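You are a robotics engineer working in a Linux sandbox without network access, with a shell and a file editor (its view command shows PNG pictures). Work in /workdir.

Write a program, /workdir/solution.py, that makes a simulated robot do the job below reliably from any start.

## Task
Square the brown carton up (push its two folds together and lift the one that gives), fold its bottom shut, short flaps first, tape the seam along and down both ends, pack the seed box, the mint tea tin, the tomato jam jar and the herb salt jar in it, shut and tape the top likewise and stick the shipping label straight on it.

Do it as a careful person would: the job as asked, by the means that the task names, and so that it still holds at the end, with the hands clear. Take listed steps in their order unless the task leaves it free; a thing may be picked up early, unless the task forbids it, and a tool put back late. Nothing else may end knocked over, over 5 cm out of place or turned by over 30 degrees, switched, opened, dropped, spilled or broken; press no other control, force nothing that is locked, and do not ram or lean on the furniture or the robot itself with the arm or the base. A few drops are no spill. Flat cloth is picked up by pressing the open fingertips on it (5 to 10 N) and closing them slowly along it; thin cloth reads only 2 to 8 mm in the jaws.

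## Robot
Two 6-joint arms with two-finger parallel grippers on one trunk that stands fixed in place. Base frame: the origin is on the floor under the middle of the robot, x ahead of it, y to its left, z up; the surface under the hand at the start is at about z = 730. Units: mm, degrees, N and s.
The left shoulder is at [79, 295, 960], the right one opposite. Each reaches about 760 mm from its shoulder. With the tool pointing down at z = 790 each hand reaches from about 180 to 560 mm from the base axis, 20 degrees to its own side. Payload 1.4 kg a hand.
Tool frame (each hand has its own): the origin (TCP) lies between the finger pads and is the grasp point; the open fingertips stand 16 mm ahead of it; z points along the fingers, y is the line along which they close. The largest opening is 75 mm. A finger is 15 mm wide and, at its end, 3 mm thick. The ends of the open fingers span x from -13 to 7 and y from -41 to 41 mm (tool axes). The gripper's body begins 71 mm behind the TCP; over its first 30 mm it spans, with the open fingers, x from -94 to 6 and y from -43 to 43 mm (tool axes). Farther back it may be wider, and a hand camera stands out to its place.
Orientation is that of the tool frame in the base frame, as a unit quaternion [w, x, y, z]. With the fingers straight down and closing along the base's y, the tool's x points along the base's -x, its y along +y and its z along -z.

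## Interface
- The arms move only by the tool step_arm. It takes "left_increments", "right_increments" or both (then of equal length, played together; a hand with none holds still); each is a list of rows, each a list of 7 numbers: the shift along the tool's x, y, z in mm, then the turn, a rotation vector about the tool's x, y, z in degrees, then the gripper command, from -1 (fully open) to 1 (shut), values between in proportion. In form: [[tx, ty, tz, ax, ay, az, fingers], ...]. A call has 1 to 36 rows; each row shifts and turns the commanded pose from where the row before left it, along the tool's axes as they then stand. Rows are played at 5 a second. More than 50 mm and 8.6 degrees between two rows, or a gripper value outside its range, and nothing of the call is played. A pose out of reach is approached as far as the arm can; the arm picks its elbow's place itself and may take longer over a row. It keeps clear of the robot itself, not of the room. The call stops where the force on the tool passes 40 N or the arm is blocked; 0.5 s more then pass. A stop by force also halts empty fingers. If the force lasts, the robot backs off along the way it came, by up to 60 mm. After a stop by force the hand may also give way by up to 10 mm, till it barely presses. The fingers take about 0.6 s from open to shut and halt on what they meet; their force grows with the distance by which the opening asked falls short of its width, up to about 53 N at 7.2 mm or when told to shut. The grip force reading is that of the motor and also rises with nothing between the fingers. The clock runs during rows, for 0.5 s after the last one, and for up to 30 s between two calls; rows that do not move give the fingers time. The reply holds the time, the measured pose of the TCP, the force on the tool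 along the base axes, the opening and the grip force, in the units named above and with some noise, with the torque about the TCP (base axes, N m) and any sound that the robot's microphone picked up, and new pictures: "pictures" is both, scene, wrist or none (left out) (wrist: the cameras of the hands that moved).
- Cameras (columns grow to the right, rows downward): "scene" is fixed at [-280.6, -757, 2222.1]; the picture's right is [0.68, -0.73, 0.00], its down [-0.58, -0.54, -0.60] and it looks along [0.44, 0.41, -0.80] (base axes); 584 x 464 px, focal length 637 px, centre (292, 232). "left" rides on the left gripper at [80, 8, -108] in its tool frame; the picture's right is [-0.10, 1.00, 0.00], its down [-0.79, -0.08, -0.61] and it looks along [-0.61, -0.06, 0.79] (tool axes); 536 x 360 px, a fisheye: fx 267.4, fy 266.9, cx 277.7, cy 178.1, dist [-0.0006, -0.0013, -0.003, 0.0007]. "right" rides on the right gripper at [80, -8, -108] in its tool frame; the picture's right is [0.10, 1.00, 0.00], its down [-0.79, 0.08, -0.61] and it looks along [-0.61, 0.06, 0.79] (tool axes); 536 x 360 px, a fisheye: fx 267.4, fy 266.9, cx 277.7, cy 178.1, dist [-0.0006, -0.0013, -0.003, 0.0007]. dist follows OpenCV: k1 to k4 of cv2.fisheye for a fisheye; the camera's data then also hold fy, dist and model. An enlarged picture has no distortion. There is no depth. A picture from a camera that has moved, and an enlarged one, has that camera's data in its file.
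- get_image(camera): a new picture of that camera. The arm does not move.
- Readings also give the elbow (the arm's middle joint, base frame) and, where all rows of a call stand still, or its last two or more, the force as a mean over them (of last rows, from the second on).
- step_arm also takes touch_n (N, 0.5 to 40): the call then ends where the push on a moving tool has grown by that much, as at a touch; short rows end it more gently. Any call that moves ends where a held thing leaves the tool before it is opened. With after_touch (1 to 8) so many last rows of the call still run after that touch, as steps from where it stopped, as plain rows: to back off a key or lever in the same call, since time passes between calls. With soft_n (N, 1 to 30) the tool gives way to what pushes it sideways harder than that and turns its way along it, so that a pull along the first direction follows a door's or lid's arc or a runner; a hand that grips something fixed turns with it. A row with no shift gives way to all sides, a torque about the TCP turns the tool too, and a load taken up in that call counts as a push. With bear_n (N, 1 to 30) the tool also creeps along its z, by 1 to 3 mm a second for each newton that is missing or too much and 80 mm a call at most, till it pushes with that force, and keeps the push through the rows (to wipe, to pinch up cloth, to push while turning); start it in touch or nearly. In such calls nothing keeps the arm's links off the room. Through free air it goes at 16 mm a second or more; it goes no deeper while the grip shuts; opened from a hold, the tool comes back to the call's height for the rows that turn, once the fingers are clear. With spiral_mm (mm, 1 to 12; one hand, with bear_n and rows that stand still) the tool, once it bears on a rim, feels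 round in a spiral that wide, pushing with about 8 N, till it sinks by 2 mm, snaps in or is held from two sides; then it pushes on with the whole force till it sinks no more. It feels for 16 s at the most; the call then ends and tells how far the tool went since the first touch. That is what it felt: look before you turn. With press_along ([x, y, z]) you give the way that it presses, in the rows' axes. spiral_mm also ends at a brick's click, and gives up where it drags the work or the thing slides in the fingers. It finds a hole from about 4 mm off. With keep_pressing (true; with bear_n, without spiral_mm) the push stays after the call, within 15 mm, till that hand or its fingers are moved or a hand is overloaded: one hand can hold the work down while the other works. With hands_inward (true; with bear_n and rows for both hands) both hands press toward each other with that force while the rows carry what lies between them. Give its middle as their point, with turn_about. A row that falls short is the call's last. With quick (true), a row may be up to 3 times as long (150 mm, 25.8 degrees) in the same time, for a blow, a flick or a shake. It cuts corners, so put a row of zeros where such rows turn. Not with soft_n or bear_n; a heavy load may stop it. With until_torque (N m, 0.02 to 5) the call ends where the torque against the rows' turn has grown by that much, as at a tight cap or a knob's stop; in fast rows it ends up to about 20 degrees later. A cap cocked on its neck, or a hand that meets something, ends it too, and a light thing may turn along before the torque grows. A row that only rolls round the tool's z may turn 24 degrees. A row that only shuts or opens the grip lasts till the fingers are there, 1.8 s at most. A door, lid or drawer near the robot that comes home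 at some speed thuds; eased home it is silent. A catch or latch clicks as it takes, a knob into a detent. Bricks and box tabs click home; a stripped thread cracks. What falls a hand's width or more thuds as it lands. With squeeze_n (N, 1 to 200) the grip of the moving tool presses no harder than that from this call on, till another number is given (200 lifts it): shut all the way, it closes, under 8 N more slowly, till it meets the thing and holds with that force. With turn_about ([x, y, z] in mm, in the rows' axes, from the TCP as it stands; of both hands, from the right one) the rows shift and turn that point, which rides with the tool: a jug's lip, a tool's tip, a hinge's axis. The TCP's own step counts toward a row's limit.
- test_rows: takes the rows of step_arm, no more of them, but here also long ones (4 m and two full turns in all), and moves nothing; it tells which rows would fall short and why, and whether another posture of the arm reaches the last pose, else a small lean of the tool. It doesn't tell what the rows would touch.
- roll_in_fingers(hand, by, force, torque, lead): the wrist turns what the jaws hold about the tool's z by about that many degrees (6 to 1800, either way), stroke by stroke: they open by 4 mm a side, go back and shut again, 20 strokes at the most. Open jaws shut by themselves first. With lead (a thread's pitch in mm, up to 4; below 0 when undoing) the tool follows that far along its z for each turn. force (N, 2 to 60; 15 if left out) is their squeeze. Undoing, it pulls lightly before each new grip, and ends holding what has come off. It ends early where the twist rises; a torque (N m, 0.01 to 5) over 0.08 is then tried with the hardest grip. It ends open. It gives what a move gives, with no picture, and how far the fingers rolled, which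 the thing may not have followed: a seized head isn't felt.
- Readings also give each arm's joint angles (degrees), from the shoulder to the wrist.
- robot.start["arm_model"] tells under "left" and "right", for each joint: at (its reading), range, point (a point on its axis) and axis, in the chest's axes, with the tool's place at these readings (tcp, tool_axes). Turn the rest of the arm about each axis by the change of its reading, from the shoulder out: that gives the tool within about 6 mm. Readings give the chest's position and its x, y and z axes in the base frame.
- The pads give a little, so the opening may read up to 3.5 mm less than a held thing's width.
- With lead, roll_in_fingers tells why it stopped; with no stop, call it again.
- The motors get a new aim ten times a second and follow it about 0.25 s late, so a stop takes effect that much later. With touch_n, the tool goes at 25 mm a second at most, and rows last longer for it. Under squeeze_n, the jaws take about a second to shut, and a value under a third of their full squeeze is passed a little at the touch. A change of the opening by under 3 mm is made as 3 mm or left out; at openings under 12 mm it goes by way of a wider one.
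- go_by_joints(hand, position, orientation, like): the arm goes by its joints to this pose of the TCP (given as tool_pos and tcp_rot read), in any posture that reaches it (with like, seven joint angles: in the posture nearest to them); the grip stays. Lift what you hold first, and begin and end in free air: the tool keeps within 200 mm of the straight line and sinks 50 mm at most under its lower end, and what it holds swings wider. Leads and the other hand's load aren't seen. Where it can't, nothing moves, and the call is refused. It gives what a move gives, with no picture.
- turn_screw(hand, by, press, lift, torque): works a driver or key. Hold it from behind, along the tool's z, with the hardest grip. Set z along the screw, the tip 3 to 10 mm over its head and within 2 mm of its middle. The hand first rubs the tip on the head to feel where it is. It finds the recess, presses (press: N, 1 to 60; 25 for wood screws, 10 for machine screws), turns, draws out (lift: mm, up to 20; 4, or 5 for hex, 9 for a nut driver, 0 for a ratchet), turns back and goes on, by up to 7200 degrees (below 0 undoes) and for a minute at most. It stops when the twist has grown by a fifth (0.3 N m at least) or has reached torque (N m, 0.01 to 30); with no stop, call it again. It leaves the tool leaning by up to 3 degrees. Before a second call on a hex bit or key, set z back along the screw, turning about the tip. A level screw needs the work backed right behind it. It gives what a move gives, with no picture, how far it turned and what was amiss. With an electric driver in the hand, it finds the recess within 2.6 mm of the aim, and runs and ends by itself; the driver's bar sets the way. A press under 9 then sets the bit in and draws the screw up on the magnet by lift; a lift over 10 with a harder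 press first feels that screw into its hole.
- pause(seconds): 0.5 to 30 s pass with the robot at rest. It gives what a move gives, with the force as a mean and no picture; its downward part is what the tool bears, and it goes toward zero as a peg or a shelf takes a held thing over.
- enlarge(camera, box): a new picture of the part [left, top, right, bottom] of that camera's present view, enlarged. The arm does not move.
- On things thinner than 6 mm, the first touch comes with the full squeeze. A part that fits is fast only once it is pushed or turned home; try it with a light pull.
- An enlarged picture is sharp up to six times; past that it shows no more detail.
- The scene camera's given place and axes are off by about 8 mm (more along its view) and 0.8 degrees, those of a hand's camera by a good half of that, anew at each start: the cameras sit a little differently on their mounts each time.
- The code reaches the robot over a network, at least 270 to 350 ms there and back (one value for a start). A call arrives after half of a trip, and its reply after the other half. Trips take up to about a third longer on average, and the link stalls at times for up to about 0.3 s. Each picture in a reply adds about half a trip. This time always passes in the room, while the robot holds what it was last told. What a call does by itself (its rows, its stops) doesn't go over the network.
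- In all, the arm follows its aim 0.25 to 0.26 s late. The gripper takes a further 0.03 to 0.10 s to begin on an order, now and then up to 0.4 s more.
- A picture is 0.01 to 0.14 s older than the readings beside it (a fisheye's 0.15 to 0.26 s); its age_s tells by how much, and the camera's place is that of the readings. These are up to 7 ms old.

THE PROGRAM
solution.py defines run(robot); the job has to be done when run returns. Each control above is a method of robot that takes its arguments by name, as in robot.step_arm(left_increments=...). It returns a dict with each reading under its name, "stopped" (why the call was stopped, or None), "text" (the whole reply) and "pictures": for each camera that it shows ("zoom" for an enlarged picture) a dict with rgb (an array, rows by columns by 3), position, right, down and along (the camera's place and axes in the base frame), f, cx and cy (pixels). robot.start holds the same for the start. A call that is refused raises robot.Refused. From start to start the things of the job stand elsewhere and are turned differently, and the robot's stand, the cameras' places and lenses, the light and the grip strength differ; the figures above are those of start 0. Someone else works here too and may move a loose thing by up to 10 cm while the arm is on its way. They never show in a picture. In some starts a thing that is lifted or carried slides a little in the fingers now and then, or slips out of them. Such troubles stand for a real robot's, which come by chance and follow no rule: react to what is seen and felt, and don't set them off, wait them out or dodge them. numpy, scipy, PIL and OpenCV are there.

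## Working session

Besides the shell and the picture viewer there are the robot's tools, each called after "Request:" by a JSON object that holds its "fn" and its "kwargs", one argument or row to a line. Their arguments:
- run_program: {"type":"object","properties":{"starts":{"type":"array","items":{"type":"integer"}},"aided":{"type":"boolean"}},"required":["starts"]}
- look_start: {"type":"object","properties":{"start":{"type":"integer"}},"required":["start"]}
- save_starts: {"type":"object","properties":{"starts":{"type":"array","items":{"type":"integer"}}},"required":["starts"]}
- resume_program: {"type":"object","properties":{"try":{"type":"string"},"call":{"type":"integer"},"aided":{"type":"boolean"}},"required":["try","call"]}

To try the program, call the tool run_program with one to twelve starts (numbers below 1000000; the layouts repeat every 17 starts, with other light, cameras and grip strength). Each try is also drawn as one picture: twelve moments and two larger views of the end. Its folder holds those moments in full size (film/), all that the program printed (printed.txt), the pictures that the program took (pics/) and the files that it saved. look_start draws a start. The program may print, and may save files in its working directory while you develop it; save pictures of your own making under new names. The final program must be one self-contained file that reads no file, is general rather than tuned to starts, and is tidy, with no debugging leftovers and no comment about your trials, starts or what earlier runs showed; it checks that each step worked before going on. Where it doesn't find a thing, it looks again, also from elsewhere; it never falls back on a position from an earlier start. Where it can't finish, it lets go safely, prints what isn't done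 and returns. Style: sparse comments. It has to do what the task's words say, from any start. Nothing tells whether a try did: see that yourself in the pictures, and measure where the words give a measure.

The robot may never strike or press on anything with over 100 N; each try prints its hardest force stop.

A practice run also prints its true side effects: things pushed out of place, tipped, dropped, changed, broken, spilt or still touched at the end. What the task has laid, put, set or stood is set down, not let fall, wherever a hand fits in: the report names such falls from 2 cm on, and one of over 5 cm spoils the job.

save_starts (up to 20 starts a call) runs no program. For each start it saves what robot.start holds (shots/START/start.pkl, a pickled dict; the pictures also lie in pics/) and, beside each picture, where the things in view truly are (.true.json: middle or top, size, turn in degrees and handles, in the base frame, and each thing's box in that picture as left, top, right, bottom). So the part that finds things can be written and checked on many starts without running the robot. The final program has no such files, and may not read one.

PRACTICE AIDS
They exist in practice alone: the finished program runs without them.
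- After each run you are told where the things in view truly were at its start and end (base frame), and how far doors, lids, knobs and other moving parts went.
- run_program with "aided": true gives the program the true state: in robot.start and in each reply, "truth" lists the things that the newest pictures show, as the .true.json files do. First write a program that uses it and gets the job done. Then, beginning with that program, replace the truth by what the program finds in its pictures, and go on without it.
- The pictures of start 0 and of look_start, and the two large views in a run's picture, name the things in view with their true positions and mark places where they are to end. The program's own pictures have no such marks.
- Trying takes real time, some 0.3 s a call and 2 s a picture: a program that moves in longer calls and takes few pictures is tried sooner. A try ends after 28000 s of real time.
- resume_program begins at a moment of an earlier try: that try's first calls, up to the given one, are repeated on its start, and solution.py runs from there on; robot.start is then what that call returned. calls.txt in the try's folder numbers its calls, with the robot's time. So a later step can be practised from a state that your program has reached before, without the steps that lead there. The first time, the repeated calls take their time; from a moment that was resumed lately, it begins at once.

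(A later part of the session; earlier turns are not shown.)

```bash
cd /workdir; ls; wc -l src/*.py; cat src/j_tape.py
```

```text
dev
pics
runs
shots
solution.py
src
start0
   169 src/a_geom.py
   294 src/b_arm.py
   283 src/c_vision.py
    78 src/d_shapes.py
   217 src/e_look.py
   179 src/f_poses.py
   117 src/g_plan.py
   270 src/h_items.py
   262 src/i_carton.py
   229 src/j_tape.py
   108 src/k_job.py
  2206 total
# ---------------------------------------------------------------- tape

GUN_WEIGHT, GUN_CENTRE, HANDLE = 4.5, vec(10, 0, 29), vec(0, 22, 34)
SHIFTING_GRIPS = [pose((-70, -17, 27), pointing(turn, tilt)) for turn, tilts in ((0, (0, 12, 24, 34)), (180, (0, 12, 24))) for tilt in tilts]
Pick = namedtuple('Pick', 'ease grip lean place', defaults=[None] * 3)


def leaning(G, grip, lean):
    """A grip that leans across the handle to reach farther; as the jaws shut, they roll the gun into line."""
    return shifted(G @ pose(grip[:3, 3], rot(X, lean) @ grip[:3, :3]), abs(lean) / 5 * Z)


class Taping(Building):
    def gun_frame(self):
        return frame(*self.known['gun'].place) @ self.known['gun'].parts[0].T

    def gun_ease(self, T, floor=-np.inf):
        return self.ease(Reach('right', lambda *_: [T, shifted(T, 80 * Z)], opening=50), None, self.obstacles('gun'), floor)[0]

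    def gun_pick(self, grip):
        """How well the hand gets at the gun as it lies, leaning no more than it must."""
        G = self.gun_frame()
        return max((Pick(min(self.gun_ease(leaning(G, grip, lean)), 3.5 - abs(lean) / 14 if lean else AMPLE), grip, lean)
                    for lean in (0, 14, -14, 26, -26, 36, -36)), key=lambda pick: pick.ease)

    def take_gun(self, grip, lean=0):
        """Grip the gun where it lies; False if it is not where it was taken to be."""
        G = self.gun_frame()
        self.travel('right', shifted(leaning(G, grip, lean), 85 * Z), 60, hold=2)
        self.find_again('gun', self.glance(corners_of(self.things['gun']), ['right']), 'right')
        if max(np.divide(gap(G, self.gun_frame()), (20, 10))) > 1:
            return False
        T = leaning(self.gun_frame(), grip, lean)
        self.move(right=[shifted(T, 40 * Z), T], mm=15, hold=2)
        self.jaws('right', 45, 35, 27, 20, 10, 0, squeeze_n=200)
        del self.things['gun']
        self.grip = grip
        self.right.load, self.right.carried = [(GUN_WEIGHT * Z, apply(inv(grip), GUN_CENTRE))], balls_at(inv(grip), GUN_BALLS)
        self.check_handle()
        return True

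    def check_handle(self):
        self.check_grip('right', abs(self.grip[:3, 1]) @ HANDLE)

    def put_gun(self, G, opening):
        T = G @ self.grip
        self.move(right=shifted(T, 12 * Z), mm=15, hold=1)
        self.move(right=T, mm=5, hold=1)
        self.check_handle()
        self.right.release()
        self.move(right=T, hold=1)
        self.jaws('right', opening)
        return T

    def lay_gun(self, place):
        T = self.put_gun(frame(*place), 55)
        self.note('gun', Seen(GUN, vec(*place), 1))
        self.move(right=shifted(T, 85 * Z), mm=18)

    def roll_gun(self):
        """Set a fallen gun down so far rolled that it tips a quarter turn towards its proper side."""
        parts, down = self.obstacles('gun') + [UNDER], np.round(-self.gun_frame()[2, :3])
        P = resting(GUN, rot(X, -102) @ rot(Z, -21) if down[2] else rot(X, -42 * down[1]))[0].T
        holds = [pose((-60, -17, 28), axes(down, s * X) @ rot(Y, t)) for t in (0, 15, -15, 30, -30) for s in (1, -1)]
        picks = [self.gun_pick(grip) for grip in holds if clearance(balls_at(grip, hand_balls(40)), GUN[1:]) > 3]
        best = Pick(-np.inf)
        for place in grid(self.gun_home[0] + np.arange(-80, 81, 40), self.gun_home[1] + np.arange(-40, 81, 40), range(0, 360, 20)):
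            F = frame(*place) @ P
            balls = balls_at(F, GUN_BALLS)
            room = min((clearance(balls, parts[:-1]) - 45) / 3, (balls[:, 0].min() - self.edge - 25) / 3)
            for pick in picks:
                if min(room, pick.ease) > best.ease:
                    way = lambda *_: [F @ pick.grip, shifted(F @ pick.grip, 60 * Z), F @ pick.grip @ pose(-70 * Z)]
                    easy = min(room, pick.ease, self.ease(Reach('right', way, opening=70), None, parts, best.ease)[0])
                    best = max(best, pick._replace(ease=easy, place=place), key=lambda b: b.ease)
        F = frame(*best.place) @ P
        if self.take_gun(best.grip, best.lean):
            self.rise('right', by=60, mm=12)
            self.travel('right', shifted(F @ best.grip, 60 * Z), speed=0.7)
            T = self.put_gun(F, 70)
            self.move(right=[T @ pose(-70 * Z), shifted(T @ pose(-70 * Z), 60 * Z)], mm=8)
            self.look_for_gun(apply(F, GUN_CENTRE))

    def look_for_gun(self, place):
        self.things['gun'] = placed([cylinder(160, (0, 110), None)], frame(*place[:2], 0))
        spots = around(place, 150, 50) + 20 * Z
        self.seek('gun', self.look('right', spots, 3, (300, 420)) + [self.overview(spots)], True)

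    def shift_gun(self, *places):
        """Move the gun to the first of the places that the hand can reach with one grip."""
        picks = [self.gun_pick(grip) for grip in SHIFTING_GRIPS]
        for place in places:
            easy, grip, lean, _ = max((p._replace(ease=min(p.ease, self.gun_ease(frame(*place) @ p.grip))) for p in picks), key=lambda p: p.ease)
            if easy > -1:
                break
        here = self.known['gun'].place
        if self.take_gun(grip, lean):
            self.gun_rest = place
            if lean or max(np.divide(gap(frame(*here), frame(*place)), (180, 100))) > 1:
                self.rise('right', by=50, mm=10)
                self.return_gun()
            else:
                self.rise('right', by=15, mm=8)
                self.lay_gun(place)

    def ready_place(self):
        """Where the gun has to lie to be taken with the camera towards its roller, as taping needs."""
        here, parts, best = self.known['gun'].place, self.obstacles('gun'), (-np.inf, None)
        places = [planar(shifted(frame(*self.gun_home) @ frame(-20, 0, yaw - self.gun_home[2], 0) @ pose(20 * X), (dx, dy, 0)))
                  for dx, dy, yaw in grid(range(-150, 91, 30), range(-60, 121, 30), range(0, 81, 8))]
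        for place in [here] + sorted(places, key=lambda p: distance(p, here)):
            cost, F = distance(place, here) / 80 + 3 * (place is not here), frame(*place)
            least = min(AMPLE, clearance(balls_at(F, GUN_BALLS), parts) / 3, (place[0] - self.edge - 75) / 3, (place[1] - self.gun_home[1] + 45) / 3)
            for grips in ([GUN_GRIP], SHIFTING_GRIPS[:4])[:1 + (place is not here)]:
                if least - cost > best[0]:
                    least = min(least, max(self.gun_ease(F @ grip, best[0] + cost) for grip in grips))
            best = max(best, (least - cost, place), key=lambda b: b[0])
        return best[1]

    def with_gun(self, action):
        """Repeat the action until it reports success, picking the gun up again if it falls."""
        for _ in range(12):
            if 'gun' not in self.things and not len(self.right.carried):
                place = apply(self.right.now() @ inv(self.grip), GUN_CENTRE)
                self.jaws('right', 60, hold=1)
                self.rise('right', by=max(TABLE + 170 - self.tip('right')[2], 20))
                self.look_for_gun(place)
            if self.attempt(action if self.known['gun'].parts is GUN or len(self.right.carried) else self.roll_gun):
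                return
        raise Trouble('the tape gun could not be handled')

    def fetch_gun(self):
        if not len(self.right.carried):
            place = self.ready_place()
            if distance(place, self.known['gun'].place) > 1:
                return self.shift_gun(place)
            if not self.take_gun(GUN_GRIP):
                return False
            self.gun_rest = self.known['gun'].place
            self.move(right=shifted(self.right.now(), 50 * Z), mm=12)
        if self.grip is not GUN_GRIP:
            return not self.return_gun()
        self.travel('right', roller_at(self.crease_frame(), -185, -35, 115), hold=3, speed=0.7)
        self.check_handle()
        return True

    def return_gun(self):
        if len(self.right.carried):
            self.travel('right', shifted(frame(*self.gun_rest) @ self.grip, 50 * Z), speed=0.7)
            self.lay_gun(self.gun_rest)
        return True

    def gun_back_home(self):
        self.return_gun()
        off = np.subtract(self.known['gun'].place, self.gun_home)
        if np.linalg.norm(off[:2]) < 20 and abs(wrap(off[2])) < 10:
            return True
        self.shift_gun(self.gun_home, self.ready_place())
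        self.find_again('gun', self.glance(corners_of(self.things['gun']), ['right']), 'right')

    def tape_sounds(self):
        """Since the last call: a rip for each piece of tape that was laid, a snap where the strip ended."""
        sounds, self.heard = [s for s in self.heard if s in ('rip', 'snap')], []
        return sounds

    def lay_tape(self):
        """One strip, up the right end, along the seam and down the left end; tells for each if the tape was heard to run there."""
        C = self.crease_frame()
        tilt, way = self.option(BRIDGING, C), self.option(PINNING, C)
        roller = lambda y, z, slope, along=0, down=0: roller_at(C, y, z, slope, (along, -down), self.grip)
        reached = lambda: apply(inv(C), self.tip('right', apply(inv(self.grip), ROLLER)))[1:] - (0, CARD)
        self.travel('left', bridge(C, 75, tilt), 75)
        self.move(left=[bridge(C, 45, tilt), bridge(C, 22, tilt, 3)], mm=8)
        self.move(left=[bridge(C, 10, tilt, 10), bridge(C, 0, tilt, 21)], mm=6, hold=2, openings={'left': (70, 64, 58, 52, 46, 40)})
        self.move(right=roller(-150, -58, 120), mm=15, deg=4, hold=1)
        self.move(right=[roller(-130.5, -58, 120), roller(-130.5, -58, 120, 6.5)], mm=5, hold=2)
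        self.tape_sounds()
        self.move(right=[roller(-130.5, -30, 118, 6.5), roller(-130.5, -10, 114, 6.5)], mm=7, deg=4, hold=2)
        wall, right_end = reached()[0], self.tape_sounds()[-1:] == ['rip']
        # The soft wrist springs forward as the roller clears the edge, so it is set down again where it left the card.
        for z in range(-3, 22, 4):
            self.move(right=roller(-130.5, z, 110, 6), mm=5, hold=1)
            if reached()[0] > wall + 12:
                break
        landing = max(reached()[0] - 13, -113)
        self.move(right=[roller(landing, 13, 106), roller(landing, 12, 106, 0, 9)], mm=8, deg=4, hold=2)
        self.move(right=[roller(y, 12, 85, 0, 9) for y in (-60, -30)], mm=7, deg=3, hold=2)
        self.move(left=[bridge(C, 0, tilt), bridge(C, 45, tilt)], mm=12)
        self.move(left=corner_pin(C, 40, way), openings={'left': [0]})
        self.move(left=[corner_pin(C, 8, way), corner_pin(C, -2, way)], mm=8, hold=2)
        self.move(left=corner_pin(C, self.tip('left')[2] - C[2, 3] - CARD - 2, way, 15), mm=8, hold=1)
        self.move(right=[roller(35, 12, 70, 0, 9), roller(90, 11, 42, 0, 8)], mm=10, deg=4, hold=2)
        lag, level = reached() - (90, 0)
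        for y in range(110, 160, 6):
            self.move(right=roller(y - lag, min(level, 12) + 3, 39, 0, 6), mm=6, hold=2)
            if reached()[1] < level - 5:
                break
        self.move(right=[roller(max(reached()[0], 132), -11, 39, 0, 2), roller(130, -11, 39, -7, 1)], mm=7, hold=2)
        seam = self.tape_sounds()
        for force in (7, 10):
            self.move(right=[roller(130, -11, 39, -force, 1), roller(130, -58, 39, -force, 1)], mm=5, hold=2)
            left_end = self.tape_sounds()
            if left_end:
                break
        for slope in (54, 60, 66):
            self.move(right=roller(130, -58, slope, -6, 1), mm=5, deg=4, hold=2)
            if 'snap' in self.tape_sounds():
                break
        self.move(right=[roller(162, -50, slope), roller(162, 40, 75)], mm=15, deg=4)
        self.move(right=roller(-190, 45, 110), left=[corner_pin(C, 30, way), corner_pin(C, 70, way)])
        return right_end, len(seam) >= 7 and 'snap' not in seam, left_end[:1] == ['rip']

    def tape(self):
        covered = np.zeros(3, bool)
        for _ in range(3):
            self.settle(TAPING)
            self.park('left')
            self.with_gun(self.fetch_gun)
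            covered |= self.attempt(self.lay_tape) or False
            self.park('left')
            self.with_gun(self.return_gun)
            shut = self.locate_standing(self.box, SHUT, TENT, hands=['right'])[[4, 6]].min() > 75
            if shut and covered.all():
                return
        if not (shut or covered.all()):
            raise Trouble('the tape does not hold')
        print('The tape may have a gap.')
```

```bash
cd /workdir; cat src/b_arm.py
```

```text
# ---------------------------------------------------------------- arms

SIDE = {'left': 1.0, 'right': -1.0}
OTHER = {'left': 'right', 'right': 'left'}
Q_LOW, Q_HIGH = vec(-148, -88, 2, -88, 2, -118), vec(173, 118, 175, 88, 178, 118)
JOINT_STIFFNESS = vec(250, 400, 250, 20, 15, 9)  # N m per radian
FRICTION = vec(0.1, 0.22, 0.2, 0.5, 0.55, 0.55)  # degrees by which the joints stay behind
SAG = vec(0, 2.1, 0, 3.9, 13, 0)  # degrees that the readings miss, per metre of the hand's lever
TIP = vec(0, 0, 16)
BODY = [block((-200, 166), (-440, 440), (600, 892)), block((-105, -25), (-40, 40), (865, 1800))]

# A tool pose, and the force that the tool is to exert at one of its points.
Aim = namedtuple('Aim', 'T force at', defaults=((0, 0, 0), (0, 0, 0)))


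def touch(F, place, R, point=TIP, force=(0, 0, 0)):
    """Bring a point of the tool to a place; place, tool axes and force are given in the frame F."""
    return Aim(F @ pose(vec(*place) - R @ point, R), F[:3, :3] @ force, point)


def beads(a, b, radius):
    n = int(np.linalg.norm(np.subtract(b, a)) / radius) + 2
    return np.c_[np.linspace(a, b, n), np.full(n, radius)]


def balls_at(T, balls):
    return np.c_[apply(T, balls[:, :3]), balls[:, 3]]


EMPTY = np.zeros((0, 4))
FINGER = np.array([(3, 12, 4), (-4, 12, 4), (1, 2, 6), (-10, 0, 5), (-1, -12, 8), (-18, -12, 7), (-3, -30, 11),
                   (-22, -28, 10), (-38, -30, 8), (-6, -52, 13), (-30, -50, 13), (-55, -50, 12), (-84, -58, 11)], float)
PALM = np.vstack([beads((-8, y, -77), (-80, y, -77), 16) for y in (-29, 0, 29)]
                 + [beads((-44, 0, -100), (-44, 0, -166), 31), beads((-10, 0, -137), (70, 0, -128), 9), [(87, 0, -120, 19)]])
WRIST = np.vstack([beads((-74, 0, 0), (-30, 0, 10), 40), beads((0, 0, 0), (0, 0, 68), 32), [(18 * cos(a), 18 * sin(a), 87, 15) for a in range(0, 360, 60)]])


def hand_balls(opening):
    x, z, r = FINGER.T
    return np.vstack([np.c_[x, s * (opening / 2 + 0.8 * r), z, r] for s in (1, -1)] + [PALM])


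class Arm:
    def __init__(self, name):
        self.name, s = name, SIDE[name]
        self.base = pose((60, 300 * s, 919))
        self.points = np.array([(60, 0, 919), (80, 0, 960), (80, 0, 1224), (325, 0, 1284), (399, 0, 1284), (434, 0, 1284)]) + 300 * s * Y
        self.joint_axes = [-s * Z, Y, Y, Y, s * Z, -s * X]
        self.tool = pose((565.3, 300 * s, 1240), axes(X, -Z))
        self.mount, self.cmd, self.read = pose(), None, None
        self.set_errors(np.zeros(18))
        self.opening, self.last_stop, self.slack, self.adrift = 75.0, np.zeros(6), np.zeros(6), False
        self.release()

    def release(self):
        self.load, self.carried = [], EMPTY

    def set_errors(self, e):
        """How the true arm differs from its readings: at the base, in the joints and at the camera."""
        self.errors = np.array(e)
        self.base_error = self.base @ pose(e[:3], spin(e[3:6] - Y)) @ inv(self.base)
        self.joint_error = self.errors[6:12]
        self.camera = shifted(self.mount, e[12:15]) @ pose(R=spin(e[15:18]))

    def chain(self, q):
        R, p, joints = np.eye(3), np.zeros(3), []
        for point, axis, angle in zip(self.points, self.joint_axes, q - vec(0, 0, 90, 0, 90, 0)):
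            pivot = R @ point + p
            joints.append((pivot, R @ axis))
            R = R @ rot(axis, angle)
            p = pivot - R @ point
        return pose(p, R) @ self.tool, joints

    def solve(self, T):
        """Joint angles for a pose as read, and how many degrees they keep from the limits."""
        s, x, z = SIDE[self.name], T[:3, 0], T[:3, 2]
        w = T[:3, 3] - 166.3 * z - 44 * x - vec(60, 300 * s, 960)
        azimuth = np.arctan2(w[1], w[0])
        out, across = vec(np.cos(azimuth), np.sin(azimuth), 0), vec(-np.sin(azimuth), np.cos(azimuth), 0)
        pitch = np.arctan2(-z[2], z @ out)
        pitch += 2 * np.pi * (pitch < -0.75 * np.pi)
        ahead, under = out * np.cos(pitch) - Z * np.sin(pitch), -out * np.sin(pitch) - Z * np.cos(pitch)
        yaw = np.arcsin(np.clip(z @ across, -1, 1))
        roll = np.arctan2(-under @ T[:3, 1], under @ x)
        r, h = (w - 74 * ahead) @ out - 20, (w - 74 * ahead)[2]
        reach = np.hypot(r, h)
        bend = np.arccos(np.clip((reach ** 2 - 264 ** 2 - 252.24 ** 2) / (2 * 264 * 252.24), -1, 1))
        shoulder = np.arctan2(r, h) - np.arctan2(252.24 * np.sin(bend), 264 + 252.24 * np.cos(bend))
        q = np.degrees([-s * azimuth, shoulder, bend, pitch - shoulder - bend, s * yaw, -s * roll]) + vec(0, 0, 13.76, 76.24, 90, 0)
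        return q, min((q - Q_LOW).min(), (Q_HIGH - q).min(), (516 - reach) / 2)

    def torques(self, q, loads):
        T, joints = self.chain(q)
        pivots, directions = map(np.array, zip(*joints))
        return sum((np.cross(apply(T, at) - pivots, f) * directions).sum(1) for f, at in loads) / 1000

    def sag(self, q):
        return SAG * self.torques(q, [(-Z, (-44, 0, -110))])

    def true(self, q, sag=None):
        return self.base_error @ self.chain(q + self.joint_error + (self.sag(q) if sag is None else sag))[0]

    def now(self):
        return self.true(self.solve(self.read)[0])

    def joints_for(self, aim):
        """Joint angles to command so that the soft joints end at the aim, and their margin."""
        aim = aim if isinstance(aim, Aim) else Aim(aim)
        q, margin = self.solve(inv(self.base_error) @ aim.T)
        loads = [(f, at) for f, at in self.load + [aim[1:]] if any(f)]
        q = q - self.joint_error - self.sag(q) + (np.degrees(self.torques(q, loads) / JOINT_STIFFNESS) if loads else 0)
        return q, min(margin + 2, (q - Q_LOW).min(), (Q_HIGH - q).min()) if q[2] > 30 else min(margin, 2)

    def lead(self, q):
        """By how much to aim beyond the next stop q, to make up for friction."""
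        self.slack, self.last_stop = np.clip(self.slack + q - self.last_stop, -FRICTION, FRICTION), q
        return self.slack

    def command(self, aim):
        unloaded = self.joints_for(aim.T if isinstance(aim, Aim) else aim)[0]
        return self.chain(self.joints_for(aim)[0] + self.lead(unloaded))[0]

    def balls(self, q, opening=None, carried=None):
        """Spheres (x, y, z, radius) that fill the arm, the hand and what it carries."""
        T, joints = self.true(q), self.chain(q + self.joint_error)[1]
        p = [pivot for pivot, _ in joints]
        knee = p[3] - 215 * rot(joints[2][1], 13.76) @ unit(p[3] - p[2])
        hand = np.vstack([hand_balls(self.opening if opening is None else opening), self.carried if carried is None else carried])
        wrist = pose(p[4], axes(SIDE[self.name] * joints[4][1], p[4] - p[3]))
        links = np.vstack([beads(p[1] + 0.3 * (p[2] - p[1]), p[2], 40), *(beads(p[2] + s * joints[2][1], knee + s * joints[2][1], 45) for s in (-22, 22)),
                           beads(knee, p[3], 38), balls_at(wrist, WRIST)])
        return np.vstack([balls_at(self.base_error, links), balls_at(T, hand)])

    def balls_now(self):
        return self.balls(self.solve(self.read)[0])


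def clearance(balls, parts):
    return min([(p.distance(balls[:, :3]) - balls[:, 3]).min(initial=999) for p in parts], default=999)


def spacing(a, b):
    d2 = (a[:, :3] ** 2).sum(1)[:, None] + (b[:, :3] ** 2).sum(1) - 2 * a[:, :3] @ b[:, :3].T
    return (np.sqrt(d2.clip(0)) - a[:, 3:] - b[:, 3]).min()


class Motion:
    """Moves the arms in true coordinates and keeps track of what stands on the table."""

    def __init__(self, robot):
        self.robot, self.heard, self.things = robot, [], {}
        self.arms = {h: Arm(h) for h in SIDE}
        self.left, self.right = self.arms.values()
        self.take(robot.start)
        for arm in self.arms.values():
            arm.cmd = arm.read

    def take(self, reply):
        self.reply = reply
        for h, arm in self.arms.items():
            w, *v = reply[h + '_tcp_rot']
            arm.read = pose(reply[h + '_tool_pos'], rot(unit(v), 2 * np.degrees(np.arctan2(np.linalg.norm(v), w))))
        for line in reply['text'].splitlines():
            if line.startswith('heard:'):
                self.heard += [sound.strip() for sound in line[6:].split(',')]

    def width(self, hand):
        return self.reply[hand + '_width']

    def force(self, hand):
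        return vec(*self.reply.get(hand + '_mean force', self.reply[hand + '_force']))

    def play(self, paths, openings=None, **options):
        """Play commanded poses, one a row."""
        count = max(map(len, paths.values()))
        for first in range(0, count, 36):
            rows = {h: [] for h in paths}
            for h, i in itertools.product(paths, range(first, min(first + 36, count))):
                arm, T = self.arms[h], paths[h][min(i, len(paths[h]) - 1)]
                if openings and h in openings:
                    arm.opening = openings[h][min(i, len(openings[h]) - 1)]
                mm, deg = gap(arm.cmd, T)
                T = blend(arm.cmd, T, min(1, 49 / max(mm, 1), 8.5 / max(deg, 1)))
                step, arm.cmd = inv(arm.cmd) @ T, T
                rows[h].append([*step[:3, 3].tolist(), *rotvec(step[:3, :3]).tolist(), float(1 - arm.opening / 37.5)])
            self.take(self.robot.step_arm(**{h + '_increments': r for h, r in rows.items()}, **options))
            stopped, text = self.reply['stopped'], self.reply['text']
            for h in paths:
                if (stopped or f'{h} hand out of reach' in text) and (stopped or not self.anchor(h)):
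                    arm = self.arms[h]
                    arm.cmd = arm.chain(arm.joints_for(arm.now())[0])[0] if arm.load else arm.read
                    self.anchor(h)
            if stopped:
                raise (Slipped if 'left the tool' in stopped else Trouble)(stopped)

    def anchor(self, hand):
        """Rows are steps from the commanded pose, which a stop or a row that falls short leaves in doubt: set it anew."""
        arm = self.arms[hand]
        arm.adrift = True
        with suppress(self.robot.Refused):
            self.take(self.robot.go_by_joints(hand=hand, position=arm.cmd[:3, 3].tolist(), orientation=quaternion(arm.cmd[:3, :3]).tolist(),
                                              like=self.reply[hand + '_joint angles']))
            arm.adrift = bool(self.reply['stopped'])
        return not arm.adrift

    def tip(self, hand, point=TIP):
        return apply(self.arms[hand].now(), point)

    def move(self, mm=25, deg=6, hold=0, openings=None, **goals):
        """Go through the aims on straight lines, both hands in step."""
        if not goals:
            return
        goals = {h: g if isinstance(g, list) else [g] for h, g in goals.items()}
        paths, now = {h: [] for h in goals}, {h: self.arms[h].cmd for h in goals}
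        for k in range(max(map(len, goals.values()))):
            to = {h: self.arms[h].command(g[min(k, len(g) - 1)]) for h, g in goals.items()}
            n = int(np.ceil(max(max(np.divide(gap(now[h], to[h]), (mm, deg))) for h in goals) + 0.01))
            for h in goals:
                paths[h] += [blend(now[h], to[h], (i + 1) / n) for i in range(n)]
            now = to
        self.play({h: p + p[-1:] * hold for h, p in paths.items()}, openings)

    def jaws(self, hand, *openings, hold=3, **options):
        self.play({hand: [self.arms[hand].cmd] * (len(openings) + hold)}, {hand: openings}, **options)

    def rest(self, seconds):
        self.take(self.robot.pause(seconds=seconds))

    def rise(self, *hands, by=60, mm=20):
        self.move(mm=mm, **{h: shifted(self.arms[h].now(), by * Z) for h in hands})

    def obstacles(self, *but):
        return [p for name, parts in self.things.items() if name not in but for p in parts]

    def room(self, hand, q, parts, other=None, opening=None):
        """The least distance of an arm at these angles from the table, the robot and the parts."""
        balls = self.arms[hand].balls(q, opening)
        least = min((balls[:, 2] - balls[:, 3]).min() - TABLE, clearance(balls, parts + BODY))
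        return least if other is None else min(least, spacing(balls, other))

    def travel(self, hand, goal, opening=None, hold=0, speed=1.0):
        """Go to the aim in joint space, over or round whatever is in the way."""
        arm = self.arms[hand]
        arm.opening = arm.opening if opening is None else opening
        parts, other = self.obstacles(), self.arms[OTHER[hand]].balls_now()
        start, end = arm.solve(arm.cmd)[0], arm.joints_for(goal)[0]
        room = lambda q: self.room(hand, q, parts, other)
        need = min(25, room(start) - 3, room(end) - 3)

        def between(a, b, step):
            return list(np.linspace(a, b, int(abs(b - a).max() / step) + 2)[1:])

        def raised(q, up, back):
            T = shifted(arm.true(q), up * Z + back * unit((arm.base[:3, 3] - arm.true(q)[:3, 3]) * (1, 1, 0)))
            return np.clip(arm.joints_for(T)[0], Q_LOW + 3, Q_HIGH - 3)

        def straightened(t, up, back):
            q = start + t * (end - start)
            bulge = (arm.true(q) - (1 - t) * arm.true(start) - t * arm.true(end))[:3, 3]
            return raised(q, up * sin(180 * t), back * sin(180 * t) + bulge[:2] @ unit((arm.true(q) - arm.base)[:2, 3]))

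        def routes():
            for up, back in ((0, 40), (30, 40), (0, 0), (30, 0)) * bool(arm.load):  # a heavy load is kept well within reach
                yield [straightened(t, up, back) for t in (0.25, 0.5, 0.75)]
            yield []
            for up, back in ((50, 0), (100, 20), (170, 60), (60, 100), (240, 120)):
                a, b = raised(start, up, back), raised(end, up, back)
                yield from ([raised((start + end) / 2, up, back)], [a], [b], [a, b])
            for turn, up in itertools.product((start[0], end[0], 0, -25), (0, 100)):
                home = vec(turn, -15, 90, 70, 90, (start[5] + end[5]) / 2)
                yield [raised(start, up, 0), home, raised(end, up, 0)]

        best = -np.inf, None
        for via in routes():
            stops, least = [start, *via, end], np.inf
            for q in (q for a, b in zip(stops, stops[1:]) for q in between(a, b, 4)):
                least = min(least, room(q))
                if least < best[0]:
                    break
            best = max(best, (least, stops), key=lambda r: r[0])
            if least >= need:
                break
        if best[0] < min(need, 0) - 10 or spacing(arm.balls(end), other) < -12:
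            raise Trouble(f'the {hand} arm has no free way')
        stops = [start] + [q + arm.lead(q) for q in best[1][1:]]
        dense = [arm.chain(q)[0] for a, b in zip(stops, stops[1:]) for q in between(a, b, 0.5)]
        length = np.cumsum([max(np.divide(gap(A, B), (40 * speed, 7.5 * speed))) for A, B in zip([arm.cmd] + dense, dense)])
        t = np.linspace(0, 1, int(length[-1] * 1.2) + 3)[1:]
        rows = np.searchsorted(length, length[-1] * (t - 0.35 * sin(360 * t) / np.pi / 2)).clip(max=len(dense) - 1)
        self.play({hand: [dense[i] for i in rows[:-1]] + dense[-1:] * (hold + 1)})
< truncated lines 291-298 >
... yaw -57..-100 (-90 = long side along y). x 255..514,y -37..-237
```

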